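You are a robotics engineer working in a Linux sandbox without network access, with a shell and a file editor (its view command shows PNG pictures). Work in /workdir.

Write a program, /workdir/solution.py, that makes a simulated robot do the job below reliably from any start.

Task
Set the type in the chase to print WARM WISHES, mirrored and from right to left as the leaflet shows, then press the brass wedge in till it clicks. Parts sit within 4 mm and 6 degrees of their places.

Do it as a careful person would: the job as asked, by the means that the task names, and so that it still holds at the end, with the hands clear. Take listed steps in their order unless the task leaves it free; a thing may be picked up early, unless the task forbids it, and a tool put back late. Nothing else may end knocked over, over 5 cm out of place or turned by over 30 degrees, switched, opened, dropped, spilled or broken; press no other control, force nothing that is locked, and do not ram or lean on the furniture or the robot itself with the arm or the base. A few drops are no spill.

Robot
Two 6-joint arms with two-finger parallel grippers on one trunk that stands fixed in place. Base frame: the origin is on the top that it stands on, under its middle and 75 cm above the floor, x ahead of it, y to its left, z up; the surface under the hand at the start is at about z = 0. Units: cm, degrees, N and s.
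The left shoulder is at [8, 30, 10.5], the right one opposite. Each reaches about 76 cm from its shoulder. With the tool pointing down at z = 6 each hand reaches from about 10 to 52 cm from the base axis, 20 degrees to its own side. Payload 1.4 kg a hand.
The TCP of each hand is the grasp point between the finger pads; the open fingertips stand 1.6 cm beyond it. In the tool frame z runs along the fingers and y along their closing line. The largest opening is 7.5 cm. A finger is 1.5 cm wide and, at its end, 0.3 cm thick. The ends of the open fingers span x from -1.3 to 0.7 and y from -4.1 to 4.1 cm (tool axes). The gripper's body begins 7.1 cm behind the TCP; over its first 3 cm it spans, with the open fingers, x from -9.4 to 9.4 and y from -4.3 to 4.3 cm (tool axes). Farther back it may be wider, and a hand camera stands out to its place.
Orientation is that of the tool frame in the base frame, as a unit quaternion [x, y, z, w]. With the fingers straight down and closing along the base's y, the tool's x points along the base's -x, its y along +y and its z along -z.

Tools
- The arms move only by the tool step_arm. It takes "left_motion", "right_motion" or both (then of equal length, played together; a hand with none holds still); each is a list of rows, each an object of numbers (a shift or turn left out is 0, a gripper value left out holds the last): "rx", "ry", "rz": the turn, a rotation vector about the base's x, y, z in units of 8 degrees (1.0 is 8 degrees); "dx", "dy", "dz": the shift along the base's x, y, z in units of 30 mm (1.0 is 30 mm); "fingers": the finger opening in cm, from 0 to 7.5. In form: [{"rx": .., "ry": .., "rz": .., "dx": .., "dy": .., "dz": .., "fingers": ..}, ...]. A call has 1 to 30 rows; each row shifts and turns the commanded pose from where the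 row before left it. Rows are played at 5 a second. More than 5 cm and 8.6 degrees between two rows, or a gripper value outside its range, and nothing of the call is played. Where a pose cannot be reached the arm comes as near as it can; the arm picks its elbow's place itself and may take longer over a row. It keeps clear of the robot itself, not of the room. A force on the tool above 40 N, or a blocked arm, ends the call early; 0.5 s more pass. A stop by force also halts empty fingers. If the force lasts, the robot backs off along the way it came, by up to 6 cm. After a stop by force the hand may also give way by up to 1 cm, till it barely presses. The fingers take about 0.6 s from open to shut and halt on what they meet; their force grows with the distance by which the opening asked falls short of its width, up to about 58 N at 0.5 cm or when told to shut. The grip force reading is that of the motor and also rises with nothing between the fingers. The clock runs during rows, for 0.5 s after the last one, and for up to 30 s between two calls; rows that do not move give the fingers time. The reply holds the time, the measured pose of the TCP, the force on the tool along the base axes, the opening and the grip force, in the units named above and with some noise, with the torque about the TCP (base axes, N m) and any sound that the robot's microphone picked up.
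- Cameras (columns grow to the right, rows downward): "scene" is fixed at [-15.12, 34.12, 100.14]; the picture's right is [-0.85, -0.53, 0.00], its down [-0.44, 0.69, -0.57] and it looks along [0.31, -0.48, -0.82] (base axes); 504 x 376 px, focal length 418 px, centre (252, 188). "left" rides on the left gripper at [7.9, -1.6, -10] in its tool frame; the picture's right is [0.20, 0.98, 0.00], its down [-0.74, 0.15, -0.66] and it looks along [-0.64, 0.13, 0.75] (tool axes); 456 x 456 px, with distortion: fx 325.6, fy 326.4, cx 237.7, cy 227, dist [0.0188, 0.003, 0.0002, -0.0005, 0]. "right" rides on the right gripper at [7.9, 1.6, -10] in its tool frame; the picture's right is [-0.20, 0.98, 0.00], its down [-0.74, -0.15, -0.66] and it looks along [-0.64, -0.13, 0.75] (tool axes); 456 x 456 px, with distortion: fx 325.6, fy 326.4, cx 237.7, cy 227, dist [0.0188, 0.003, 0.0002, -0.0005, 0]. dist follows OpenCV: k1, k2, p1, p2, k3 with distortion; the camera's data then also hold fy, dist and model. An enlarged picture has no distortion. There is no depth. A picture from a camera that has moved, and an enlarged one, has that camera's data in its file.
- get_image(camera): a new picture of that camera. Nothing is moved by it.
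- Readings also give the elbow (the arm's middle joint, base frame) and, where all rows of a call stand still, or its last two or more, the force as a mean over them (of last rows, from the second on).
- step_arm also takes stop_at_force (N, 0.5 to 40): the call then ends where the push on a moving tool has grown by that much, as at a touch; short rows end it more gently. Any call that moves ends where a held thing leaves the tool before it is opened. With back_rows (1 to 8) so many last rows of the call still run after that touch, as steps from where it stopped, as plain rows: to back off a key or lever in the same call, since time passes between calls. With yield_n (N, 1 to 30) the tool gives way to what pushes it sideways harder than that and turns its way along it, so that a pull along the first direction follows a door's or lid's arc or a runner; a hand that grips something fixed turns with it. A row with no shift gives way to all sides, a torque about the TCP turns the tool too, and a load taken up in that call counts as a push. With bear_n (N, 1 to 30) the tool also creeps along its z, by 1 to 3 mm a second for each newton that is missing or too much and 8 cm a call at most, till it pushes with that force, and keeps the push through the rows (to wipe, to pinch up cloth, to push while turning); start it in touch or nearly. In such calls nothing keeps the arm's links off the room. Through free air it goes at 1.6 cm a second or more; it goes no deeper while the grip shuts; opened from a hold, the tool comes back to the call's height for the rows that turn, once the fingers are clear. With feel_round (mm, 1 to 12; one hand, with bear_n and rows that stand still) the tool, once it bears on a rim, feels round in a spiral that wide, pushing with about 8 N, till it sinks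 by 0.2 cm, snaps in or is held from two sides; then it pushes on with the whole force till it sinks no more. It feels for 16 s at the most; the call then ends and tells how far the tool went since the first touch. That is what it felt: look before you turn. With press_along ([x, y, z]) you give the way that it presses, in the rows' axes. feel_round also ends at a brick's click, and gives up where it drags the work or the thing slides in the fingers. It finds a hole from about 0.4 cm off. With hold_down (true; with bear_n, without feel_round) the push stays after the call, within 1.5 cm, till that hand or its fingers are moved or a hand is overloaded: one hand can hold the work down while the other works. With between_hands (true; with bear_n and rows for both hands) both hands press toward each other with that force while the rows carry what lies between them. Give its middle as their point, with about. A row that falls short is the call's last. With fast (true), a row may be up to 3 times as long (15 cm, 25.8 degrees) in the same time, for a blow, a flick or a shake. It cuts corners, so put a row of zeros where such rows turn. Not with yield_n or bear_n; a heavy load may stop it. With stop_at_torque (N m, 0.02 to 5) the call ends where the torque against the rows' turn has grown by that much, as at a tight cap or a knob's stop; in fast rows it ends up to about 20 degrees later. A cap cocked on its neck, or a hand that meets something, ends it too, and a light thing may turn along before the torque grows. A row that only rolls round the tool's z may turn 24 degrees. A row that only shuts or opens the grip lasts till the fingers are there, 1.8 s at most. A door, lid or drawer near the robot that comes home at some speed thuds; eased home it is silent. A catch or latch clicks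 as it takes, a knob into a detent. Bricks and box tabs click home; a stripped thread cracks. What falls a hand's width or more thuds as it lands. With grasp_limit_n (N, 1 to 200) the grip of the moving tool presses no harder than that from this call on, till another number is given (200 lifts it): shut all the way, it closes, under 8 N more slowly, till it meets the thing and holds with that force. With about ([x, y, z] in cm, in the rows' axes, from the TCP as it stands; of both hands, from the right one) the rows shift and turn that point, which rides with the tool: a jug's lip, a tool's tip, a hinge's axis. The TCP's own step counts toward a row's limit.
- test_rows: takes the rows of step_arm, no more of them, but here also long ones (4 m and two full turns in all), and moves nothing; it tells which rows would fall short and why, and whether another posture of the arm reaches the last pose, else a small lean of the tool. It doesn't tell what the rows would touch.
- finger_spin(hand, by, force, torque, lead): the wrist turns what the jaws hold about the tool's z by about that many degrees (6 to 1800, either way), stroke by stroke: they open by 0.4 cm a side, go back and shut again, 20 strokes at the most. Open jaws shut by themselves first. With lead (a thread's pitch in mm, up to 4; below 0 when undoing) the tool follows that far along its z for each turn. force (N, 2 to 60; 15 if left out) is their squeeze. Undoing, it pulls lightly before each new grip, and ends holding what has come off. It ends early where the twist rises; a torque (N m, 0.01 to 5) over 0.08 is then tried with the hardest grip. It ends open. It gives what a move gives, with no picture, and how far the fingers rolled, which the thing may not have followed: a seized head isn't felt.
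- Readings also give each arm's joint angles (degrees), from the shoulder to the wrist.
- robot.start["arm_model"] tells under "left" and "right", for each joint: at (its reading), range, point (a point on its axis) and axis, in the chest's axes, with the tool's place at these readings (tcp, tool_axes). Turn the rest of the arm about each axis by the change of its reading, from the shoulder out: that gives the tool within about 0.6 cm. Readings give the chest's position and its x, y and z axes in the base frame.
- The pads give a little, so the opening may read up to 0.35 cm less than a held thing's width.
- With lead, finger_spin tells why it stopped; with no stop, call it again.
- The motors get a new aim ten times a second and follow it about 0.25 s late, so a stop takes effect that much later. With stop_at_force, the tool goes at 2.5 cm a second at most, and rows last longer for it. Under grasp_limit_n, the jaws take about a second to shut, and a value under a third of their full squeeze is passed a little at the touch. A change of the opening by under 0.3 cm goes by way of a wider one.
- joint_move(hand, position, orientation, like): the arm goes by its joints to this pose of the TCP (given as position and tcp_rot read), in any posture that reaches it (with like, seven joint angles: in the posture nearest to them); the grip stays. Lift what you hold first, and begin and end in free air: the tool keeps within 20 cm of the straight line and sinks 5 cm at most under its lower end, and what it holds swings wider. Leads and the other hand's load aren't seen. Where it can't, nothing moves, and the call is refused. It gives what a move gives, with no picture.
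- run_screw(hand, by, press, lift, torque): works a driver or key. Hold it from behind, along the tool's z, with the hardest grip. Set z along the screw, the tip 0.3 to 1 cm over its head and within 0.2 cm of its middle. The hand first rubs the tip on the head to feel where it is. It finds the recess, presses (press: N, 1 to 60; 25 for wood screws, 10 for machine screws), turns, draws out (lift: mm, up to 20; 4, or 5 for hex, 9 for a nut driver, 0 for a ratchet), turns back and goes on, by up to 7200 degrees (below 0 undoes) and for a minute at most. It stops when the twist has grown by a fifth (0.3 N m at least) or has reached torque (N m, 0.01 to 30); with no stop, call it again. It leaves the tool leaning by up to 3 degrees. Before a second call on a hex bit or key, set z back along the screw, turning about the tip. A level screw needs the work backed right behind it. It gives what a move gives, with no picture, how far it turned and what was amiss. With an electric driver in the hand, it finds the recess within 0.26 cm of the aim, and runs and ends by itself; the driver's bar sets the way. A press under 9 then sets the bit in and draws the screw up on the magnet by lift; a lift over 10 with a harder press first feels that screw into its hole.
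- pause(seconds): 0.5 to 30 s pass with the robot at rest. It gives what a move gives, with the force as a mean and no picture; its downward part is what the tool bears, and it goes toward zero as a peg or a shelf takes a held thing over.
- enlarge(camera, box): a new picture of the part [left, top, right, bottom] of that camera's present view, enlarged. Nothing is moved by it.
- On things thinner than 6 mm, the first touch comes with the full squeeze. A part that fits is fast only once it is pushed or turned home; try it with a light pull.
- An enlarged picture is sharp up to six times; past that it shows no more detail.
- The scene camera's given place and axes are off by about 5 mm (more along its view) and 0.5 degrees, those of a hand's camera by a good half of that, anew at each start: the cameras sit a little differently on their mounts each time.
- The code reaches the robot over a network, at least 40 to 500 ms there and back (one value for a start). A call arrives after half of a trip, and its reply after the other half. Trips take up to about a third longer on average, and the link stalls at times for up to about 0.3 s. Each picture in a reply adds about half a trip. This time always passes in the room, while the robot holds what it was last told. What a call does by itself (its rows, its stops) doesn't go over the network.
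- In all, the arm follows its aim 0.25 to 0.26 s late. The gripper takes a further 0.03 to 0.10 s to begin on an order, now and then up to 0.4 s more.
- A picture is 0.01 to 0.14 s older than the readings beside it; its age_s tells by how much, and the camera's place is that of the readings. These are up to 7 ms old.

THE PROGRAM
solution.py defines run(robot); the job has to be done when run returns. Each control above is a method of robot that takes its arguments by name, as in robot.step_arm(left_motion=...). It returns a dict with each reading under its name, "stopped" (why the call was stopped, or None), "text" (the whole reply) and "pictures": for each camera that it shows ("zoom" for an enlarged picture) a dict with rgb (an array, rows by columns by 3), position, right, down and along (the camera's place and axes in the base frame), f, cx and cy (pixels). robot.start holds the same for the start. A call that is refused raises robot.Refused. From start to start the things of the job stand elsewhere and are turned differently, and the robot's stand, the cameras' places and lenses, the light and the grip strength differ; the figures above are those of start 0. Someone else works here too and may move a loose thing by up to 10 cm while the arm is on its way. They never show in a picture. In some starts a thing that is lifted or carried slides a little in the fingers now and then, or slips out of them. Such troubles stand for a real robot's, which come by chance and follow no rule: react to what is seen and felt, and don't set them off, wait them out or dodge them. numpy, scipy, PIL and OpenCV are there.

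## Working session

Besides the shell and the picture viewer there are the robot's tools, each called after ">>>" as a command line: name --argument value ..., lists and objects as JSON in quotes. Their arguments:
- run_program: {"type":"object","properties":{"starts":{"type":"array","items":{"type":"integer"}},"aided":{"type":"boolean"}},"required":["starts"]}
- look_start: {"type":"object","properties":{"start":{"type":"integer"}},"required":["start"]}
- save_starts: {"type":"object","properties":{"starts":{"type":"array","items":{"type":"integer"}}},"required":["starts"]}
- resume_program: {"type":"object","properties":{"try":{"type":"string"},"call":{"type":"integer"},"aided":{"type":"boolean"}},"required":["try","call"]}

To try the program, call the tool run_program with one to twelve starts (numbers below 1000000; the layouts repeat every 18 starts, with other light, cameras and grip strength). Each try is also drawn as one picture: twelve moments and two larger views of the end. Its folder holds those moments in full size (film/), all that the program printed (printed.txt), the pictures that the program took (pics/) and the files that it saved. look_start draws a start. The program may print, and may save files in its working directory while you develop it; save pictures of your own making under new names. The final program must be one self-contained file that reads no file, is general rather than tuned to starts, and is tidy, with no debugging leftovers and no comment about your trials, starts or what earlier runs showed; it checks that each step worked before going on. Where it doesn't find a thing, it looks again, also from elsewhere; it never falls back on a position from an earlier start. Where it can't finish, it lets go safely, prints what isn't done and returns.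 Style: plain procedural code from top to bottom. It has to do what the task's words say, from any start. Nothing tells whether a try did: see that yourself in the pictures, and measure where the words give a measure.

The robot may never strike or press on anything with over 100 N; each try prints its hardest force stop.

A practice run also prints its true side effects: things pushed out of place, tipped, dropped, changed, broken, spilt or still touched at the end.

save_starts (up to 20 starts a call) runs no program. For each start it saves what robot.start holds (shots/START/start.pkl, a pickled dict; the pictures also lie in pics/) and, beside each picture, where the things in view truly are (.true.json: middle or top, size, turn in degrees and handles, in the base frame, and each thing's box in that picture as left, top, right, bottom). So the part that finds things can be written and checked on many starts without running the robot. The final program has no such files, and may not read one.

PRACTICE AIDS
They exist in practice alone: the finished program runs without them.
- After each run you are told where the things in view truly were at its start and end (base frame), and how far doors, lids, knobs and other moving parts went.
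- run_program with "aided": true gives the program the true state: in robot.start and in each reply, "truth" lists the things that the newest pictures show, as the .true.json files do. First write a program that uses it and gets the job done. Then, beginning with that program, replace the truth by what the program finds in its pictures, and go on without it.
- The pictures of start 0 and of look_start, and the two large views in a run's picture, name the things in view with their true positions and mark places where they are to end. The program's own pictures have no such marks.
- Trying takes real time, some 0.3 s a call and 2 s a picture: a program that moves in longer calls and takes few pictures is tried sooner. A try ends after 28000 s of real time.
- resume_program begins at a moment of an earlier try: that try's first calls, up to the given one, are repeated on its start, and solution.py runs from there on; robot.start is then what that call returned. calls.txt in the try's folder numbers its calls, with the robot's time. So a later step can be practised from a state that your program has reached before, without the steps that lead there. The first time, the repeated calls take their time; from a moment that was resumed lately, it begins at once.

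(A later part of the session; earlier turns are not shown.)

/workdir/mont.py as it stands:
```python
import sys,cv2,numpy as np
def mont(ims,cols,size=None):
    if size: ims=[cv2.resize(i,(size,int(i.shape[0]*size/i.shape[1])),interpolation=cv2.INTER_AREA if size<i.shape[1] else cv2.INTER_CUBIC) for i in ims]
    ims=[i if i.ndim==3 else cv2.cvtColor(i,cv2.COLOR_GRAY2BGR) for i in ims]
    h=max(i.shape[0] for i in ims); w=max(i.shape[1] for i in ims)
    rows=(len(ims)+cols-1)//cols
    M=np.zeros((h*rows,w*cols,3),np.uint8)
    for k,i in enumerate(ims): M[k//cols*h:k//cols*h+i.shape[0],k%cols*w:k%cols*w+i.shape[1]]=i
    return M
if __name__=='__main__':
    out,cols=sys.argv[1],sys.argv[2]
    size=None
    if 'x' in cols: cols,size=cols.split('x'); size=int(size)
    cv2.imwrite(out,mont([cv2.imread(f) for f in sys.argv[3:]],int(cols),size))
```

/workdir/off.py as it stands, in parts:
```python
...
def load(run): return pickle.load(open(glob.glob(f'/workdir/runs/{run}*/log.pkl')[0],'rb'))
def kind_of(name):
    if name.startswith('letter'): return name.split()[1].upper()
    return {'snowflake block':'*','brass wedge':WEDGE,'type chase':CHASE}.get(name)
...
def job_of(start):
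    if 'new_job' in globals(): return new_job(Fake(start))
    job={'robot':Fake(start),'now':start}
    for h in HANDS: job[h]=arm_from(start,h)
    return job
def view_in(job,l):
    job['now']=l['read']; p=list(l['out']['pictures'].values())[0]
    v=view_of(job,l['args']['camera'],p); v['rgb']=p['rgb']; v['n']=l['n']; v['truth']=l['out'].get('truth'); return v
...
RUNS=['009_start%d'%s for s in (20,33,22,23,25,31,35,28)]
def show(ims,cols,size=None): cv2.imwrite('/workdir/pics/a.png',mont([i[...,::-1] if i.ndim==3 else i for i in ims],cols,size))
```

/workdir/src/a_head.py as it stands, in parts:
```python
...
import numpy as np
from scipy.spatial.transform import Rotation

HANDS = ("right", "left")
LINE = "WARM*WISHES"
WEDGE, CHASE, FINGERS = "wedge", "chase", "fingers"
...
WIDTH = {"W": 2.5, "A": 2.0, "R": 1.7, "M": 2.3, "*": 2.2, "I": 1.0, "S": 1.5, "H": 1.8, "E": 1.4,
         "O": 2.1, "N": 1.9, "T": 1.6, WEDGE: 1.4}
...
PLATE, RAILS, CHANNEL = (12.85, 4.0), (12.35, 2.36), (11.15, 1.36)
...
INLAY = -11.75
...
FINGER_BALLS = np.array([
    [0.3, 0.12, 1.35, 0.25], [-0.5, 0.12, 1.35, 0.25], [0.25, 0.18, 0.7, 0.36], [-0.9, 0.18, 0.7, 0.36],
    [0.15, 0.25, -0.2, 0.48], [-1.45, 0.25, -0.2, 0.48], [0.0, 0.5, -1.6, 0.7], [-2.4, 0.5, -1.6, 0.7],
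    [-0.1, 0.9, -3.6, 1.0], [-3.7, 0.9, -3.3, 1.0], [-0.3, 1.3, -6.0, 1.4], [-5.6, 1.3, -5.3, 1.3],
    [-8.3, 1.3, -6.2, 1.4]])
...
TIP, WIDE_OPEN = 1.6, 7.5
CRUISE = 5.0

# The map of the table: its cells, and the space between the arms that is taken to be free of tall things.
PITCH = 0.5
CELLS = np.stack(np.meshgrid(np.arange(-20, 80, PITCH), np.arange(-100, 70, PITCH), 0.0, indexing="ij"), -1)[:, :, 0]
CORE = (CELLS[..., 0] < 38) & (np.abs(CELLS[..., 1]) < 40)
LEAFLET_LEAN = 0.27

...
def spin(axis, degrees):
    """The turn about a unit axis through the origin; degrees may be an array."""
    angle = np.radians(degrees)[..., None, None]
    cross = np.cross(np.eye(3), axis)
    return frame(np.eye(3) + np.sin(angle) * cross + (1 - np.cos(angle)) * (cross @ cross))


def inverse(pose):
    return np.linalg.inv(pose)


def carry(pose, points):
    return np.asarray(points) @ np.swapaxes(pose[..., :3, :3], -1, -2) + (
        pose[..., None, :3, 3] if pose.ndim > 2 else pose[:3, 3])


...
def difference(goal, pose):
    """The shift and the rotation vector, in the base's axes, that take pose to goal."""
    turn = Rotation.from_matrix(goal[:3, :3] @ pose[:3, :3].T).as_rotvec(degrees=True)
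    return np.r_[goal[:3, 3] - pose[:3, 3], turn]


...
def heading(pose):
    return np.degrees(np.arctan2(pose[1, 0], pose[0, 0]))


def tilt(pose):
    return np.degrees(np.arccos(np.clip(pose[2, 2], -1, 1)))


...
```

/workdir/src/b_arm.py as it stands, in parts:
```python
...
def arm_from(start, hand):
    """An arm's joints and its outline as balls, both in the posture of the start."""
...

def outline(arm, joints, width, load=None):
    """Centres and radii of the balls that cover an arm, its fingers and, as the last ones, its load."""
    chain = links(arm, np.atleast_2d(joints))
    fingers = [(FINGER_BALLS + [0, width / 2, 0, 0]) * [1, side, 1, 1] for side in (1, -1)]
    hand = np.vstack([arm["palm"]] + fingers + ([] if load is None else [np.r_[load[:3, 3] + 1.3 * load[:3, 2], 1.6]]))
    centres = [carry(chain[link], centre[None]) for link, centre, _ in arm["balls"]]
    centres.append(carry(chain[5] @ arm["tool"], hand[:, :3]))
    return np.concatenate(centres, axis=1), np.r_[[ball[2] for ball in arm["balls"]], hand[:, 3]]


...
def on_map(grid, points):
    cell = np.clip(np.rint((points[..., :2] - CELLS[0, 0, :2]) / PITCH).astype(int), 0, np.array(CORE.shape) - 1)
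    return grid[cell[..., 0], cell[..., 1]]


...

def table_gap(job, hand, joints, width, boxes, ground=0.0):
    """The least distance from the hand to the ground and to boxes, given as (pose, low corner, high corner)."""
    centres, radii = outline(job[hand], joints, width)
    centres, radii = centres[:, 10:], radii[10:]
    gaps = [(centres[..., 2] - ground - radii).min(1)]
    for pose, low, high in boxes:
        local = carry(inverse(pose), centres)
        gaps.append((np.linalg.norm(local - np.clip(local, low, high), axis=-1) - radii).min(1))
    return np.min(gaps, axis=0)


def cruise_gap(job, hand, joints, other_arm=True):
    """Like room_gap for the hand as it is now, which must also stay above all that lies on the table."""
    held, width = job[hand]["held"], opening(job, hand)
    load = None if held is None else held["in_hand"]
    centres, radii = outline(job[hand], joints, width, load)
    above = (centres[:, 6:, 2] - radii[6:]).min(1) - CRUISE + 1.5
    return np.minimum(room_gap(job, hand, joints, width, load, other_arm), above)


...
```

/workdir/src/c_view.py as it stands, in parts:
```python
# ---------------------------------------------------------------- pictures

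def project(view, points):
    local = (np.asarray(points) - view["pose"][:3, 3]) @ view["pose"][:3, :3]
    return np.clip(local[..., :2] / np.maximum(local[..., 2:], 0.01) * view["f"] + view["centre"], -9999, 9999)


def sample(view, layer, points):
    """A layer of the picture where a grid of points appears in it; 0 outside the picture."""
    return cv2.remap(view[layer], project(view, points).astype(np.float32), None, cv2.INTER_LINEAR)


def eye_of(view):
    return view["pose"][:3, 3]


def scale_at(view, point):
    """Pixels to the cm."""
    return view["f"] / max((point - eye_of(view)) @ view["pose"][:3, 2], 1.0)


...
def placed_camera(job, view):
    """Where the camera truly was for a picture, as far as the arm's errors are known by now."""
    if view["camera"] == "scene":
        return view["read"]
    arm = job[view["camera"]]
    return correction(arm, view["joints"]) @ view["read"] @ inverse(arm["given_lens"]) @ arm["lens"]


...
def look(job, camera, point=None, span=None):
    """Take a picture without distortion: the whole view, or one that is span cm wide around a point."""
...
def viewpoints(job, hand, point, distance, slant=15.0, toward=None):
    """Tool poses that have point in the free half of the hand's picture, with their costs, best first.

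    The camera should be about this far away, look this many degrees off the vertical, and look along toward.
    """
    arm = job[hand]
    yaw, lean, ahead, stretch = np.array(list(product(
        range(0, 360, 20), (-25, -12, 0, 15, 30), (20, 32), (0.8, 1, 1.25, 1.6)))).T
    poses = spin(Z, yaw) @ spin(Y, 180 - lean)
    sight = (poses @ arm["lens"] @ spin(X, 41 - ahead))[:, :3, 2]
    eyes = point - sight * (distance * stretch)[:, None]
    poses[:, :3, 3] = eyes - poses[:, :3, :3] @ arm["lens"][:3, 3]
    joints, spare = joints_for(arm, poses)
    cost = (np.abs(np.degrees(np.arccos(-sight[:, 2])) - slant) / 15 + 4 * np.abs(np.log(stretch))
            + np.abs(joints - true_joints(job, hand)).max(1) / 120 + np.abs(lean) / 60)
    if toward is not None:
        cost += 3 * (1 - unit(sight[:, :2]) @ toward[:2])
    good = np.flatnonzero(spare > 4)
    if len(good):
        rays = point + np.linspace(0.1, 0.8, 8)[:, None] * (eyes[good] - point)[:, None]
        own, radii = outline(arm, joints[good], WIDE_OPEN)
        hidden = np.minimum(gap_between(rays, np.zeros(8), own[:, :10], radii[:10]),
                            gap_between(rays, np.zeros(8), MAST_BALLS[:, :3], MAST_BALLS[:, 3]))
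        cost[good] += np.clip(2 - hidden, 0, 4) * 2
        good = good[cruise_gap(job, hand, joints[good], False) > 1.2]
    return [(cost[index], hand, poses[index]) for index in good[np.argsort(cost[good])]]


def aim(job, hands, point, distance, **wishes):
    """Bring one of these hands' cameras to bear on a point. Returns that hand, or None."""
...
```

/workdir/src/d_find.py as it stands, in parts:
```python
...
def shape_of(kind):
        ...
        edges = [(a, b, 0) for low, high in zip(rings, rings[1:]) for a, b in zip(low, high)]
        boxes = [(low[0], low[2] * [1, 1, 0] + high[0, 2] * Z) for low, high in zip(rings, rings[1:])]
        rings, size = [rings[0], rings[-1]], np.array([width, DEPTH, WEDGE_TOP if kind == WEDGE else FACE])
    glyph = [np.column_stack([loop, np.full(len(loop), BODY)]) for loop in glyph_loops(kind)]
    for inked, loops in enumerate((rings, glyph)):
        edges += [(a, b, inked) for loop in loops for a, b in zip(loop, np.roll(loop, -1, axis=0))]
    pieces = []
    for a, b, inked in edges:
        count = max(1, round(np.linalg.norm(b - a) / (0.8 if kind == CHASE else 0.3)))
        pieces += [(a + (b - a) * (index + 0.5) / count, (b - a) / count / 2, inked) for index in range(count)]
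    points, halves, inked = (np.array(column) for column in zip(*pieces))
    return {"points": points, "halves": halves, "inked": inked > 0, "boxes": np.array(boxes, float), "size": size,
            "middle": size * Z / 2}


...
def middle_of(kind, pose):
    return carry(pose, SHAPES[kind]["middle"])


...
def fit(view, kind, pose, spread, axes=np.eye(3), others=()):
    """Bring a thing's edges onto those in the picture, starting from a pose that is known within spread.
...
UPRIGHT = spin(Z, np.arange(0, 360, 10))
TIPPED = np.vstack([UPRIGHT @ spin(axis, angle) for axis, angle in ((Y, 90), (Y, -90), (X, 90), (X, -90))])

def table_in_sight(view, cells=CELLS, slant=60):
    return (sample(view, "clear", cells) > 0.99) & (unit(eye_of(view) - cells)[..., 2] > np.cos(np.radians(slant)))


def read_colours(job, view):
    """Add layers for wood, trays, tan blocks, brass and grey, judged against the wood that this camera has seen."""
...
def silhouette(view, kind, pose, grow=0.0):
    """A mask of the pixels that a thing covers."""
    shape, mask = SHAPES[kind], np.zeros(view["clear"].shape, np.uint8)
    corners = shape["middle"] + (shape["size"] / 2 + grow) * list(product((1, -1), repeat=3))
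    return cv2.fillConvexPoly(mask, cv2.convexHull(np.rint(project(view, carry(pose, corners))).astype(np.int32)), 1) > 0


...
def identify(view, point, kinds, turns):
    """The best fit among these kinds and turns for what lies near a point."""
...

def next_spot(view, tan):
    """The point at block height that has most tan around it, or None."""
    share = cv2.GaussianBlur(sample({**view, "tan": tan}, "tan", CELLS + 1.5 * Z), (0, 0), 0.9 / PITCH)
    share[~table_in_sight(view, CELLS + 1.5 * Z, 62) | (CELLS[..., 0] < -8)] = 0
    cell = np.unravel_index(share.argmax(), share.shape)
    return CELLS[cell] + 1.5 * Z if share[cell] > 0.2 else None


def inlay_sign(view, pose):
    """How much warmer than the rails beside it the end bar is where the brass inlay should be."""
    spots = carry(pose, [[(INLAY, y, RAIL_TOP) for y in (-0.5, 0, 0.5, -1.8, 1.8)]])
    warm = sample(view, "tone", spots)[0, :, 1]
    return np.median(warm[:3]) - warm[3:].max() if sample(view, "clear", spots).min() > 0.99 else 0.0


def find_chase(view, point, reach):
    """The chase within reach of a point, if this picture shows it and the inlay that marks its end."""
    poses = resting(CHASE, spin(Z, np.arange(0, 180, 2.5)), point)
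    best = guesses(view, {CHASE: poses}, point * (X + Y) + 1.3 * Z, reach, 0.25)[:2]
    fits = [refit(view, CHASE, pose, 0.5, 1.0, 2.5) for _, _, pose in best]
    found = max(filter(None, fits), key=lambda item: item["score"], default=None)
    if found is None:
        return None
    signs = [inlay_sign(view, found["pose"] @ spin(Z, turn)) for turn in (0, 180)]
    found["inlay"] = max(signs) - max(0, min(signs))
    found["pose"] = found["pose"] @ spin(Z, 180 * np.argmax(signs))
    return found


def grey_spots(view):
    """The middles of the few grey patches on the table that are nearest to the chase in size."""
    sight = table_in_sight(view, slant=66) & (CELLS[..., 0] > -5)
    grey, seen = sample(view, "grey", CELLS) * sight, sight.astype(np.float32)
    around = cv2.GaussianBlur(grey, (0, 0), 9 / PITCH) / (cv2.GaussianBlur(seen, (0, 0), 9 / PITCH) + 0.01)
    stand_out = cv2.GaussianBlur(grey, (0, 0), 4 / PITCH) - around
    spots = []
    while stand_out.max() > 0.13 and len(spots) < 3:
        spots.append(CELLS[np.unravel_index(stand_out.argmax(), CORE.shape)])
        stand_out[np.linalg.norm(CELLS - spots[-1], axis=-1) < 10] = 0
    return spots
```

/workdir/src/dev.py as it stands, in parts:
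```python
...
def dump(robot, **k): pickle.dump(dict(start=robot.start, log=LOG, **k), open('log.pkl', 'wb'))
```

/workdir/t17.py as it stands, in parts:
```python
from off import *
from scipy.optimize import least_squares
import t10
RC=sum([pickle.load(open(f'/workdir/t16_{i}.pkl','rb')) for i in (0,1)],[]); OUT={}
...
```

View /workdir/pics/a.png

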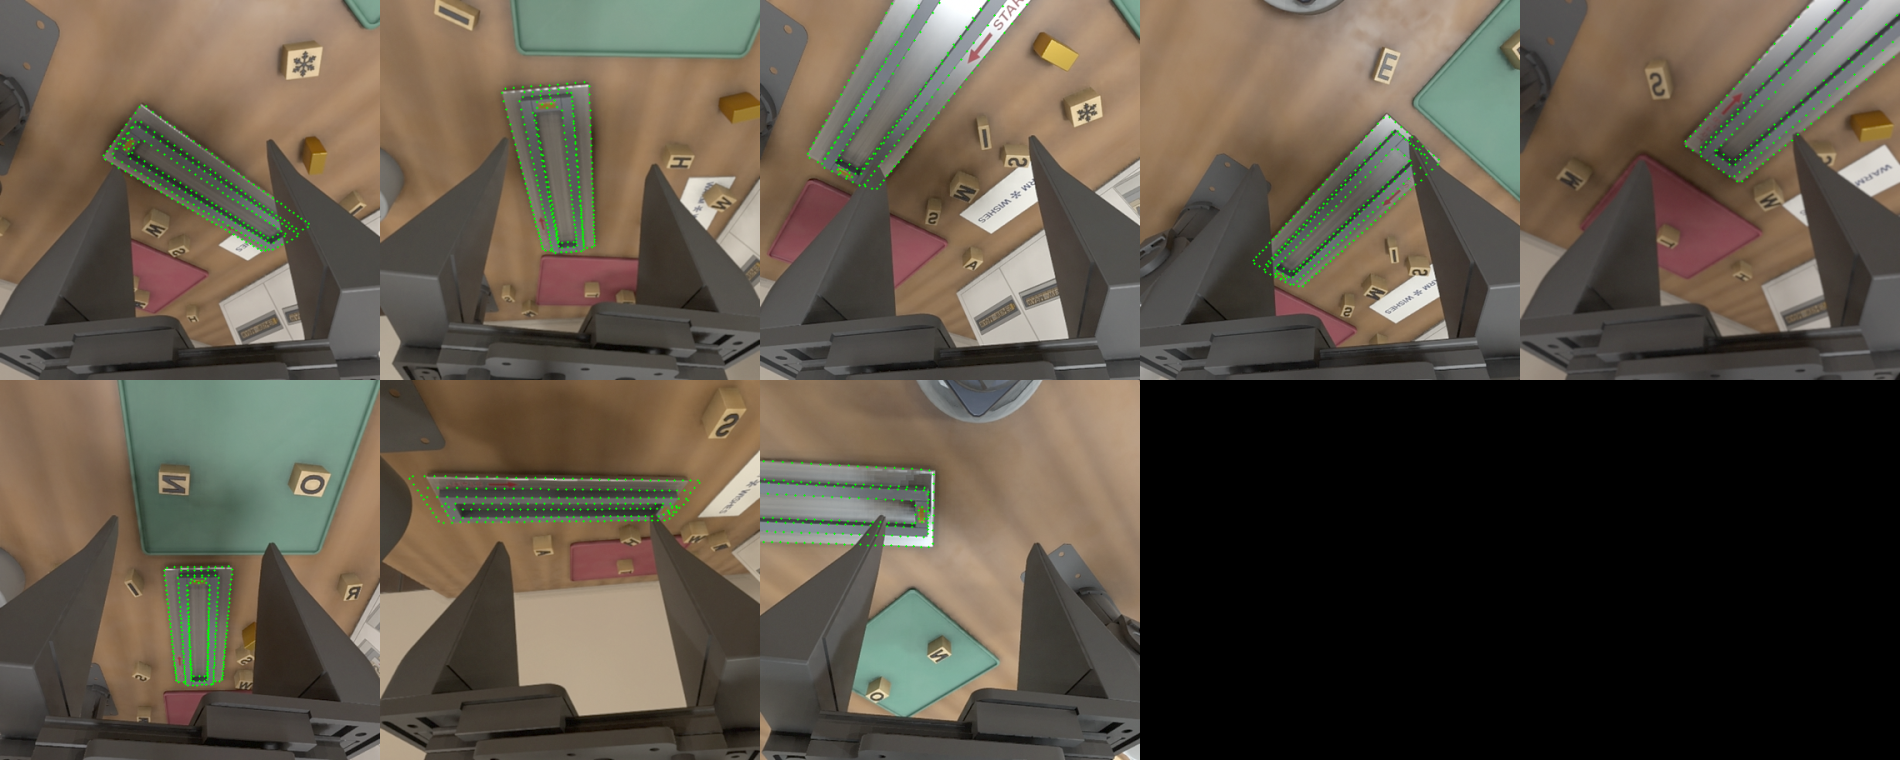

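```bash
cd /workdir
python - <<'E'
d=open('src/d_find.py').read()
d=d.replace("count = max(1, round(np.linalg.norm(b - a) / (0.8 if kind == CHASE else 0.3)))","count = max(1, round(np.linalg.norm((b - a) * [0.45 if kind == CHASE else 1, 1, 1]) / 0.3))")
d=d.replace("TIPPED = np.vstack([UPRIGHT @ spin(axis, angle) for axis, angle in ((Y, 90), (Y, -90), (X, 90), (X, -90))])",
"TIPPED = np.vstack([UPRIGHT @ spin(axis, angle) for axis, angle in ((Y, 90), (Y, -90), (X, 90), (X, -90), (X, 180))])")
d=d.replace('''def next_spot(view, tan):
    """The point at block height that has most tan around it, or None."""
    share = cv2.GaussianBlur(sample({**view, "tan": tan}, "tan", CELLS + 1.5 * Z), (0, 0), 0.9 / PITCH)
    share[~table_in_sight(view, CELLS + 1.5 * Z, 62) | (CELLS[..., 0] < -8)] = 0
    cell = np.unravel_index(share.argmax(), share.shape)
    return CELLS[cell] + 1.5 * Z if share[cell] > 0.2 else None
''','''def is_sure(found):
    """Whether a fit shows enough of a block's glyph, or of the wedge's brass, to name it."""
    if found is None or found["sight"] < 0.7 or found["body"] < 0.6:
        return False
    if found["kind"] == WEDGE:
        return found["brass"] > 0.55 and found["body"] > 0.68
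    return found["like"] > 0.65 and found["ink"] > 0.55 and found["score"] > 4


def recognise(view, point):
    """The best fit for what lies near a point, upright or not."""
    found = identify(view, point, WIDTH, UPRIGHT)
    if is_sure(found) and found["kind"] != WEDGE:
        return found
    kinds = [WEDGE] if found and found["brass"] > 0.4 else [*sorted(set(LINE)), WEDGE]
    fits = filter(None, [found, identify(view, point, kinds, TIPPED)])
    return max(fits, key=lambda item: item["score"], default=None)


def next_spot(view, tan, where):
    """The point at block height, among these cells, that has most tan around it, or None."""
    share = cv2.GaussianBlur(sample({**view, "tan": tan}, "tan", CELLS + 1.5 * Z), (0, 0), 0.9 / PITCH) * where
    cell = np.unravel_index(share.argmax(), share.shape)
    return CELLS[cell] + 1.5 * Z if share[cell] > 0.2 else None
''')
i=d.index('    if found is None:\n        return None\n    signs'); j=d.index('def grey_spots')
d=d[:i]+'''    if found is None or found["body"] < 0.68 or found["score"] < 25:
        return None
    signs = [inlay_sign(view, found["pose"] @ spin(Z, turn)) for turn in (0, 180)]
    found["pose"] = found["pose"] @ spin(Z, 180 * np.argmax(signs))
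    found["sure"] = max(signs) - max(0, min(signs)) > 0.25
    return found


'''+d[j:]
d=d.replace('"""The chase within reach of a point, if this picture shows it and the inlay that marks its end."""','"""The chase within reach of a point, or None. It is sure if the inlay shows which end is which."""')
open('src/d_find.py','w').write(d)
b=open('src/b_arm.py').read()
b=b.replace('above = (centres[:, 6:, 2] - radii[6:]).min(1) - CRUISE + 1.5','above = (centres[:, 6:, 2] - radii[6:]).min(1) - (3.6 if held else 6.5)').replace('7.5)','WIDE_OPEN)')
i=b.index('def table_gap'); j=b.index('def cruise_gap')
b=b[:i]+'''def table_gap(job, hand, tools, width, boxes):
    """The least distance from the hand to boxes, given as (pose, low corner, high corner), and to the trays' rims."""
    balls = hand_balls(job[hand], width)
    centres, radii = carry(tools, balls[:, :3]), balls[:, 3]
    gaps = [(centres[..., 2] - radii - np.where(balls[:, 2] > -1, -1.0, TRAY_RIM)).min(1)]
    for pose, low, high in boxes:
        local = carry(inverse(pose), centres)
        gaps.append((np.linalg.norm(local - np.clip(local, low, high), axis=-1) - radii).min(1))
    return np.min(gaps, axis=0)


'''+b[j:]
b=b.replace('''def outline(arm''','''def hand_balls(arm, width):
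    return np.vstack([arm["palm"]] + [(FINGER_BALLS + [0, width / 2, 0, 0]) * [1, side, 1, 1] for side in (1, -1)])


def outline(arm''').replace('''    fingers = [(FINGER_BALLS + [0, width / 2, 0, 0]) * [1, side, 1, 1] for side in (1, -1)]
    hand = np.vstack([arm["palm"]] + fingers + ([] if load is None else [np.r_[load[:3, 3] + 1.3 * load[:3, 2], 1.6]]))
''','''    hand = np.vstack([hand_balls(arm, width)] + ([] if load is None else [np.r_[carry(load, 1.2 * Z), 1.5]]))
''')
open('src/b_arm.py','w').write(b)
a=open('src/a_head.py').read()
a=a.replace('\nCRUISE = 5.0','').replace('LEAFLET_LEAN = 0.27','LEAFLET_LEAN, TRAY_RIM = 0.27, 0.8').replace('from scipy.spatial','from scipy.optimize import least_squares\nfrom scipy.spatial')
open('src/a_head.py','w').write(a)
E
cat > src/e_know.py <<'E'
# ---------------------------------------------------------------- what is known of the table

def new_job(robot):
    """All that the program knows. The line holds the kinds and poses, in the chase's frame, of the blocks set."""
    job = {"robot": robot, "now": robot.start, "wood tones": {}, "sightings": [], "things": [], "chase": None,
           "line": [], "shunned": []}
    job.update({name: np.zeros(CORE.shape, bool) for name in ("table", "wood", "searched")})
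    job.update({hand: arm_from(robot.start, hand) for hand in HANDS})
    measure_room(job)
    return job


def place_of(thing):
    return middle_of(thing["kind"], thing["pose"])


def apart(first, second):
    return np.linalg.norm((first - second)[..., :2], axis=-1)


def over_chase(job, points, margin=0.0):
    if job["chase"] is None:
        return np.zeros(np.shape(points)[:-1], bool)
    return (np.abs(carry(inverse(job["chase"]["pose"]), points)[..., :2]) < np.add(PLATE, margin)).all(-1)


def measure_room(job):
    """Whatever large area has not been seen to be table counts as a wall."""
    unseen = ~(job["table"] | CORE | over_chase(job, CELLS, 1.5))
    tall = cv2.morphologyEx(unseen.astype(np.uint8), cv2.MORPH_OPEN, np.ones((int(8 / PITCH) + 1,) * 2))
    job["room"] = PITCH * (cv2.distanceTransform(1 - tall, cv2.DIST_L2, 5) - cv2.distanceTransform(tall, cv2.DIST_L2, 5))


def is_calibrated(job, camera):
    return camera == "scene" or any(seen["camera"] == camera for seen in job["sightings"])


def chart(job, view):
    """Enter in the map the wood and the trays that a picture shows, short of their far borders."""
    sight = table_in_sight(view, slant=64 if view["camera"] == "scene" else 55)
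    wood, tray = (sample(view, layer, CELLS) > 0.6 for layer in ("wood", "tray"))
    beyond = sum(sample(view, layer, CELLS + 0.7 * Z) for layer in ("wood", "tray")) > 0.6
    table = cv2.morphologyEx(((wood | tray) & beyond & sight).astype(np.uint8), cv2.MORPH_OPEN, np.ones((3, 3)))
    labels = cv2.connectedComponents(table)[1]
    joined = np.isin(labels, labels[(job["table"] | CORE) & (table > 0)])
    job["table"] |= joined
    job["wood"] |= joined & wood
    measure_room(job)


def record(job, found, before=None):
    """Turn a fit into a thing. Near sights of upright things are kept to learn the arms' errors from."""
    view = found["view"]
    thing = {key: found[key] for key in ("kind", "pose", "score")}
    thing.update({key: view[key] for key in ("camera", "joints", "read")})
    thing.update(local=inverse(view["pose"]) @ found["pose"], scale=scale_at(view, found["pose"][:3, 3]),
                 sure=found.get("sure", is_sure(found)), before=before, sides=[], shunned=0)
    if view["camera"] != "scene" and thing["sure"] and tilt(thing["pose"]) < 12 and (
            thing["scale"] > 15 or thing["kind"] == CHASE and found["sight"] > 0.7):
        job["sightings"].append(thing)
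    return thing


def sighted_poses(job, things):
    cameras = np.array([thing["read"] for thing in things])
    for hand in HANDS:
        own = [index for index, thing in enumerate(things) if thing["camera"] == hand]
        if own:
            joints = np.array([things[index]["joints"] for index in own])
            cameras[own] = placed_camera(job, {"camera": hand, "read": cameras[own], "joints": joints})
    return cameras @ np.array([thing["local"] for thing in things])


def calibrate(job, hand):
    """Find the errors of the joint readings with which things stand level on the table and stay where they were."""
    arm, seen = job[hand], [thing for thing in job["sightings"] if thing["camera"] == hand][-60:]
    if not seen:
        return
    earlier = [thing["before"] or thing for thing in seen]
    cm, degrees = np.array([(0.15 + 4 / thing["scale"], 0.6 if thing["kind"] == CHASE else 0.5 + 30 / thing["scale"])
                            for thing in seen]).T
    earlier_cm = np.array([1.5 if thing["camera"] == "scene" else 0.15 + 4 / thing["scale"] for thing in earlier])

    def misses(slack):
        arm["slack"] = slack
        poses, before = sighted_poses(job, seen), sighted_poses(job, earlier)
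        turned = np.degrees(np.cross(before[:, :3, 0], poses[:, :3, 0])[:, 2])
        return np.r_[slack / [1.2, 1.5, 1.5, 2, 2, 3], (poses[:, 2, 3] - 0.1) / (cm + 0.1), turned / (degrees + 0.5),
                     (np.degrees(poses[:, :2, 2]).T / degrees).ravel(),
                     ((poses - before)[:, :3, 3].T / np.hypot(cm, earlier_cm)).ravel()]

    arm["slack"] = least_squares(misses, arm["slack"], loss="soft_l1", max_nfev=12).x
    for thing in job["things"] + [job["chase"]]:
        if thing and thing["camera"] == hand:
            thing["pose"] = sighted_poses(job, [thing])[0]


def calibrate_lens(job, hand):
    """Find where the camera sits on the hand, from the open fingertips in its picture."""
    view = look(job, hand)
    view.update(pose=job[hand]["given_lens"], clear=np.ones_like(view["clear"]))
    found = fit(view, FINGERS, np.eye(4), np.full(6, 0.3))
    if found and found["body"] > 0.72:
        job[hand]["lens"] = inverse(found["pose"]) @ job[hand]["given_lens"]
        return True
    return False


def line_poses(job):
    return [(kind, job["chase"]["pose"] @ pose) for kind, pose in job["line"]]


def in_line(job, points, margin):
    """Which points are at the blocks already set, or at the brass inlay."""
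    if job["chase"] is None:
        return np.zeros(np.shape(points)[:-1], bool)
    local = carry(inverse(job["chase"]["pose"]), points)
    end = min([pose[0, 3] - WIDTH[kind] / 2 for kind, pose in job["line"]], default=np.inf)
    along = (local[..., 0] > end) | (local[..., 0] < INLAY + 0.5)
    return along & (np.abs(local[..., 1]) < CHANNEL[1] + margin) & over_chase(job, points)


def inherit(job, found):
    """Take a fit for the known thing of its kind that is nearest, if it has not been moved."""
    twins = [thing for thing in job["things"] if thing["kind"] == found["kind"] and thing["sure"]]
    known = min(twins, key=lambda thing: apart(place_of(thing), place_of(found)), default=None)
    if known is None or apart(place_of(known), place_of(found)) > 3.5:
        return None
    turned = Rotation.from_matrix((inverse(known["pose"]) @ found["pose"])[:3, :3]).as_rotvec(degrees=True)
    if found["kind"] in (*"I*ONSH", WEDGE) and abs(turned[2]) > 160:
        if found["kind"] in "SH" and known["scale"] < 25:
            return None
        found["pose"] = found["pose"] @ spin(Z, 180)
    return known if np.linalg.norm(difference(known["pose"], found["pose"])[3:]) < 15 else None


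def notice(job, view):
    """Bring the map and the things up to date with a picture."""
    read_colours(job, view)
    if is_calibrated(job, view["camera"]):
        chart(job, view)
    if not (job["chase"] and job["chase"]["sure"]):
        for found in filter(None, (find_chase(view, spot, 9) for spot in grey_spots(view))):
            job["chase"] = record(job, found)
            break
    scales = view["f"] / np.linalg.norm(CELLS - eye_of(view), axis=-1)
    sight = table_in_sight(view, CELLS + 1.5 * Z, 62) & (scales > 6)
    where = sight & (job["room"] > -6) & (CELLS[..., 0] > -8) & ~in_line(job, CELLS, 0.6)
    tan, fresh = view["tan"].copy(), []
    for _ in range(20):
        spot = next_spot(view, tan, where)
        if spot is None:
            break
        found = recognise(view, spot)
        if found and (is_sure(found) or found["body"] > 0.66 and found["tan"] > 0.6):
            tan[silhouette(view, found["kind"], found["pose"], 0.4)] = 0
            if not in_line(job, place_of(found), 0.2) and all(apart(place_of(found), place_of(new)) > 1 for new in fresh):
                fresh.append(record(job, found, inherit(job, found)))
        cv2.circle(tan, project(view, spot).astype(int).tolist(), int(1.3 * scale_at(view, spot)), 0, -1)
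    plain = cv2.erode((sight & table_in_sight(view, slant=55)).astype(np.uint8), np.ones((int(4 / PITCH) + 1,) * 2)) > 0
    job["searched"] |= plain
    any_tan = cv2.GaussianBlur(sample(view, "tan", CELLS + 1.5 * Z), (0, 0), 1.2 / PITCH) > 0.1
    for old in list(job["things"]):
        place = place_of(old)
        near = [new for new in fresh if new["before"] is old or apart(place_of(new), place) < 1.6
                or new["kind"] == old["kind"] and apart(place_of(new), place) < 3.5]
        if any(new["sure"] or not old["sure"] for new in near) or on_map(plain & ~any_tan, place):
            job["things"] = [thing for thing in job["things"] if thing is not old]
            for new in near:
                new["sides"], new["shunned"] = old["sides"], old["shunned"]
        else:
            fresh = [new for new in fresh if not any(new is other for other in near)]
    job["things"] += fresh


def survey(job):
    """Go over the table with the scene camera."""
    whole = look(job, "scene")
    notice(job, whole)
    for x, y in product((12, 42), (-20, -52, 12, 40)):
        point = np.array([x, y, 0.0])
        if (table_in_sight(whole) & (apart(CELLS, point) < 15) & (job["room"] > 0)).sum() > 150:
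            notice(job, look(job, "scene", point, 38))


def inspect(job, point, hands=HANDS, distance=20.0, span=16.0, **wishes):
    """Look at a point with a hand's camera. Returns the hand, or None if neither can."""
    hand = aim(job, hands, point, distance, **wishes)
    if hand:
        known = is_calibrated(job, hand)
        view = look(job, hand, point, span)
        notice(job, view)
        calibrate(job, hand)
        if is_calibrated(job, hand) and not known:
            chart(job, {**view, "pose": placed_camera(job, view)})
    return hand


def search(job, near):
    """Look at one more part of the table that has not been searched, near a point if possible."""
    reach = np.minimum(*(apart(CELLS, job[hand]["points"][0]) for hand in HANDS))
    left = ~job["searched"] & (reach > 5) & (reach < 60) & (CELLS[..., 0] > -5) & (job["room"] > -5)
    worth = cv2.GaussianBlur((left * np.where(job["room"] > 0, 1, 0.4)).astype(np.float32), (0, 0), 3 / PITCH)
    worth *= left / (1 + apart(CELLS, near) / 15)
    if worth.max() < 0.02:
        return False
    point = CELLS[np.unravel_index(worth.argmax(), worth.shape)]
    inspect(job, point, distance=27, span=60, slant=22)
    job["searched"] |= apart(CELLS, point) < 4
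    return True


E
cat > t20.py <<'E'
from off import *
import off
ims=[]
for r in RUNS[int(sys.argv[1])::2]:
    d=load(r); job=job_of(d['start']); t0=time.time(); ALL={}
    L=[l for l in d['log'] if l['out'].get('pictures')]
    for l in L:
        for t in l['out']['truth']:
            if kind_of(t['name']) not in (None,CHASE): ALL[tuple(t['centre'])]=t
    def report(tag):
        s=[]
        for t in ALL.values():
            k=kind_of(t['name']); m=[x for x in job['things'] if x['sure'] and x['kind']==k and apart(place_of(x),t['centre'])<3]
            if not m: s.append('-'+k)
            elif t['tilt']>45: s.append(f"{k}:{m[0]['pose'][:3,2]} yaw{t['yaw']}")
        for x in job['things']:
            if not any(apart(place_of(x),t['centre'])<3 and (kind_of(t['name'])==x['kind'] and x['sure']) for t in ALL.values()): s.append(f"+{x['kind']}{'' if x['sure'] else '?'}{place_of(x)[:2].round()}{x['score']:.1f}")
        print(r[4:],tag,round(time.time()-t0),'chase',job['chase'] and (job['chase']['sure'],job['chase']['pose'][:3,3].round(1),round(heading(job['chase']['pose']))),' '.join(s),job['right']['slack'],job['left']['slack'])
        im=np.dstack([job['table']*90+job['wood']*90,job['searched']*60+job['table']*60,(job['room']<0)*200]).astype(np.uint8)
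        for x in job['things']: cv2.circle(im,((place_of(x)[1::-1]-CELLS[0,0,1::-1])/PITCH).astype(int).tolist(),3,(255,255,255) if x['sure'] else (0,0,0),-1)
        ims.append(im[::-1,::-1])
    for i,l in enumerate(L):
        job['now']=l['read']; cam=l['args']['camera']
        if i in (7,8):
            job['robot'].enlarge=lambda **k:l['out']; calibrate_lens(job,cam); continue
        v=view_in(job,l); notice(job,v)
        if cam!='scene': calibrate(job,cam)
        if i==6: report('scene')
    report('all')
pickle.dump(ims,open(f't20_{sys.argv[1]}.pkl','wb'))
E
export OMP_NUM_THREADS=1 OPENBLAS_NUM_THREADS=1; (python t20.py 0 > t9a.txt 2>&1 & python t20.py 1 > t9b.txt 2>&1; wait); tail -n 20 t9a.txt t9b.txt; python -c "
from off import *
show(sum([pickle.load(open(f't20_{i}.pkl','rb')) for i in (0,1)],[]),4)"
```

```text
==> t9a.txt <==
start20 scene 7 chase (np.True_, array([ 30.8, -26.3,   0. ]), -2) -H -E +H?[24. 15.]5.7 [0. 0. 0. 0. 0. 0.] [0. 0. 0. 0. 0. 0.]
start20 all 22 chase (np.True_, array([ 30.8, -26.3,   0. ]), -2) -E +I?[ 11. -47.]1.9 +M?[21. 52.]3.9 +I[31. 34.]4.4 +A?[25. 16.]7.7 [-1.03  0.15 -0.53  1.45 -0.83  0.12] [ 0.03  1.06  0.41 -1.39  0.47  0.54]
start22 scene 5 chase (np.True_, array([21.2, -2.7,  0.5]), -85) -M -H -wedge -N [0. 0. 0. 0. 0. 0.] [0. 0. 0. 0. 0. 0.]
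start22 all 14 chase (np.True_, array([21.2, -2.7,  0.5]), -85) +E?[ 14. -26.]2.1 +wedge?[59. 15.]4.5 +S?[46. 23.]1.2 +I?[33. 41.]4.1 [-0.    0.04 -0.11 -3.24 -0.48  0.75] [ 0.67 -0.43 -0.5  -2.12 -0.09 -0.45]
start25 scene 7 chase (np.True_, array([ 26.9, -11.7,   0.2]), -88) -M -O -S [0. 0. 0. 0. 0. 0.] [0. 0. 0. 0. 0. 0.]
start25 all 20 chase (np.True_, array([ 26.9, -11.7,   0.2]), -88) -S +A?[ 14. -37.]6.5 +W?[ 15. -40.]3.7 +I[31. 44.]4.3 +I?[31. 32.]2.3 [-0.3   0.69 -0.22  2.07  1.5  -2.06] [ 0.57  0.55  0.18  0.89  2.01 -2.41]
start35 scene 8 chase (np.True_, array([20.4, -2.3, -0.2]), -45) -W -I +wedge?[55.  5.]7.9 [0. 0. 0. 0. 0. 0.] [0. 0. 0. 0. 0. 0.]
start35 all 17 chase (np.True_, array([20.4, -2.3, -0.2]), -45) +wedge?[61.  7.]4.5 +M?[58.  4.]7.0 +T?[61.  6.]6.8 +I?[31. 41.]3.2 [ 0.   -0.37  1.47  2.12  0.43 -1.34] [ 0.   -0.14  0.15  0.93  0.   -3.71]

==> t9b.txt <==
start33 scene 9 chase (np.True_, array([ 27.7, -12.6,   0. ]), -87) -S wedge:[0.61 0.79 0.06] yaw-130.0 -T +R?[55.  6.]5.8 [0. 0. 0. 0. 0. 0.] [0. 0. 0. 0. 0. 0.]
start33 all 21 chase (np.True_, array([ 27.7, -12.6,   0. ]), -87) wedge:[0.63 0.77 0.03] yaw-130.0 +A?[43. -7.]3.6 [-0.28 -0.04  0.4   1.64  2.09  3.24] [ 0.   -0.3   0.05  0.64  1.04  3.55]
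start23 scene 10 chase (np.True_, array([ 17.2, -18.4,   0.1]), 89) -W -R -T -O +R?[33. -2.]5.1 [0. 0. 0. 0. 0. 0.] [0. 0. 0. 0. 0. 0.]
start23 all 20 chase (np.True_, array([ 17.2, -18.4,   0.1]), 89) +I[ 53. -46.]4.2 +I?[ 26. -17.]1.9 +A?[ 31. -10.]3.9 +I[27. 39.]5.2 +E?[27. 25.]4.7 [ 0.   -0.54 -0.32 -0.49 -0.27 -0.91] [ 1.99  0.15 -0.58 -2.61  0.13 -1.52]
start31 scene 19 chase (False, array([ 18. , -47.3,   0.9]), 173) -W -W -M +T[ 29. -69.]9.4 +W?[ 15. -30.]3.6 +wedge?[30.  1.]1.8 [0. 0. 0. 0. 0. 0.] [0. 0. 0. 0. 0. 0.]
start31 all 39 chase (np.True_, array([ 19.7, -46.1,   1.2]), 175) -N -M +T[ 29. -69.]9.4 +I?[ 17. -56.]2.6 +W[ 17. -27.]10.3 +wedge?[ 42. -26.]3.1 +N[ 25. -16.]10.4 +R?[32. 41.]3.7 +I?[32. 32.]3.4 [ 1.2   0.38 -0.78  0.18 -0.08 -1.34] [0. 0. 0. 0. 0. 0.]
start28 scene 9 chase (np.True_, array([25.1, -4.3,  0.5]), -88) -W -O -N [0. 0. 0. 0. 0. 0.] [0. 0. 0. 0. 0. 0.]
start28 all 20 chase (np.True_, array([25.1, -4.3,  0.5]), -88) -W +wedge?[57. 11.]5.2 +W?[50. 30.]4.8 +wedge?[57. 13.]5.3 +wedge?[33. 57.]4.0 +A?[26. 23.]4.9 [-0.39  0.29 -0.65 -0.1   0.24  0.45] [ 0.   -0.17 -0.27 -2.43 -1.44 -1.78]
```

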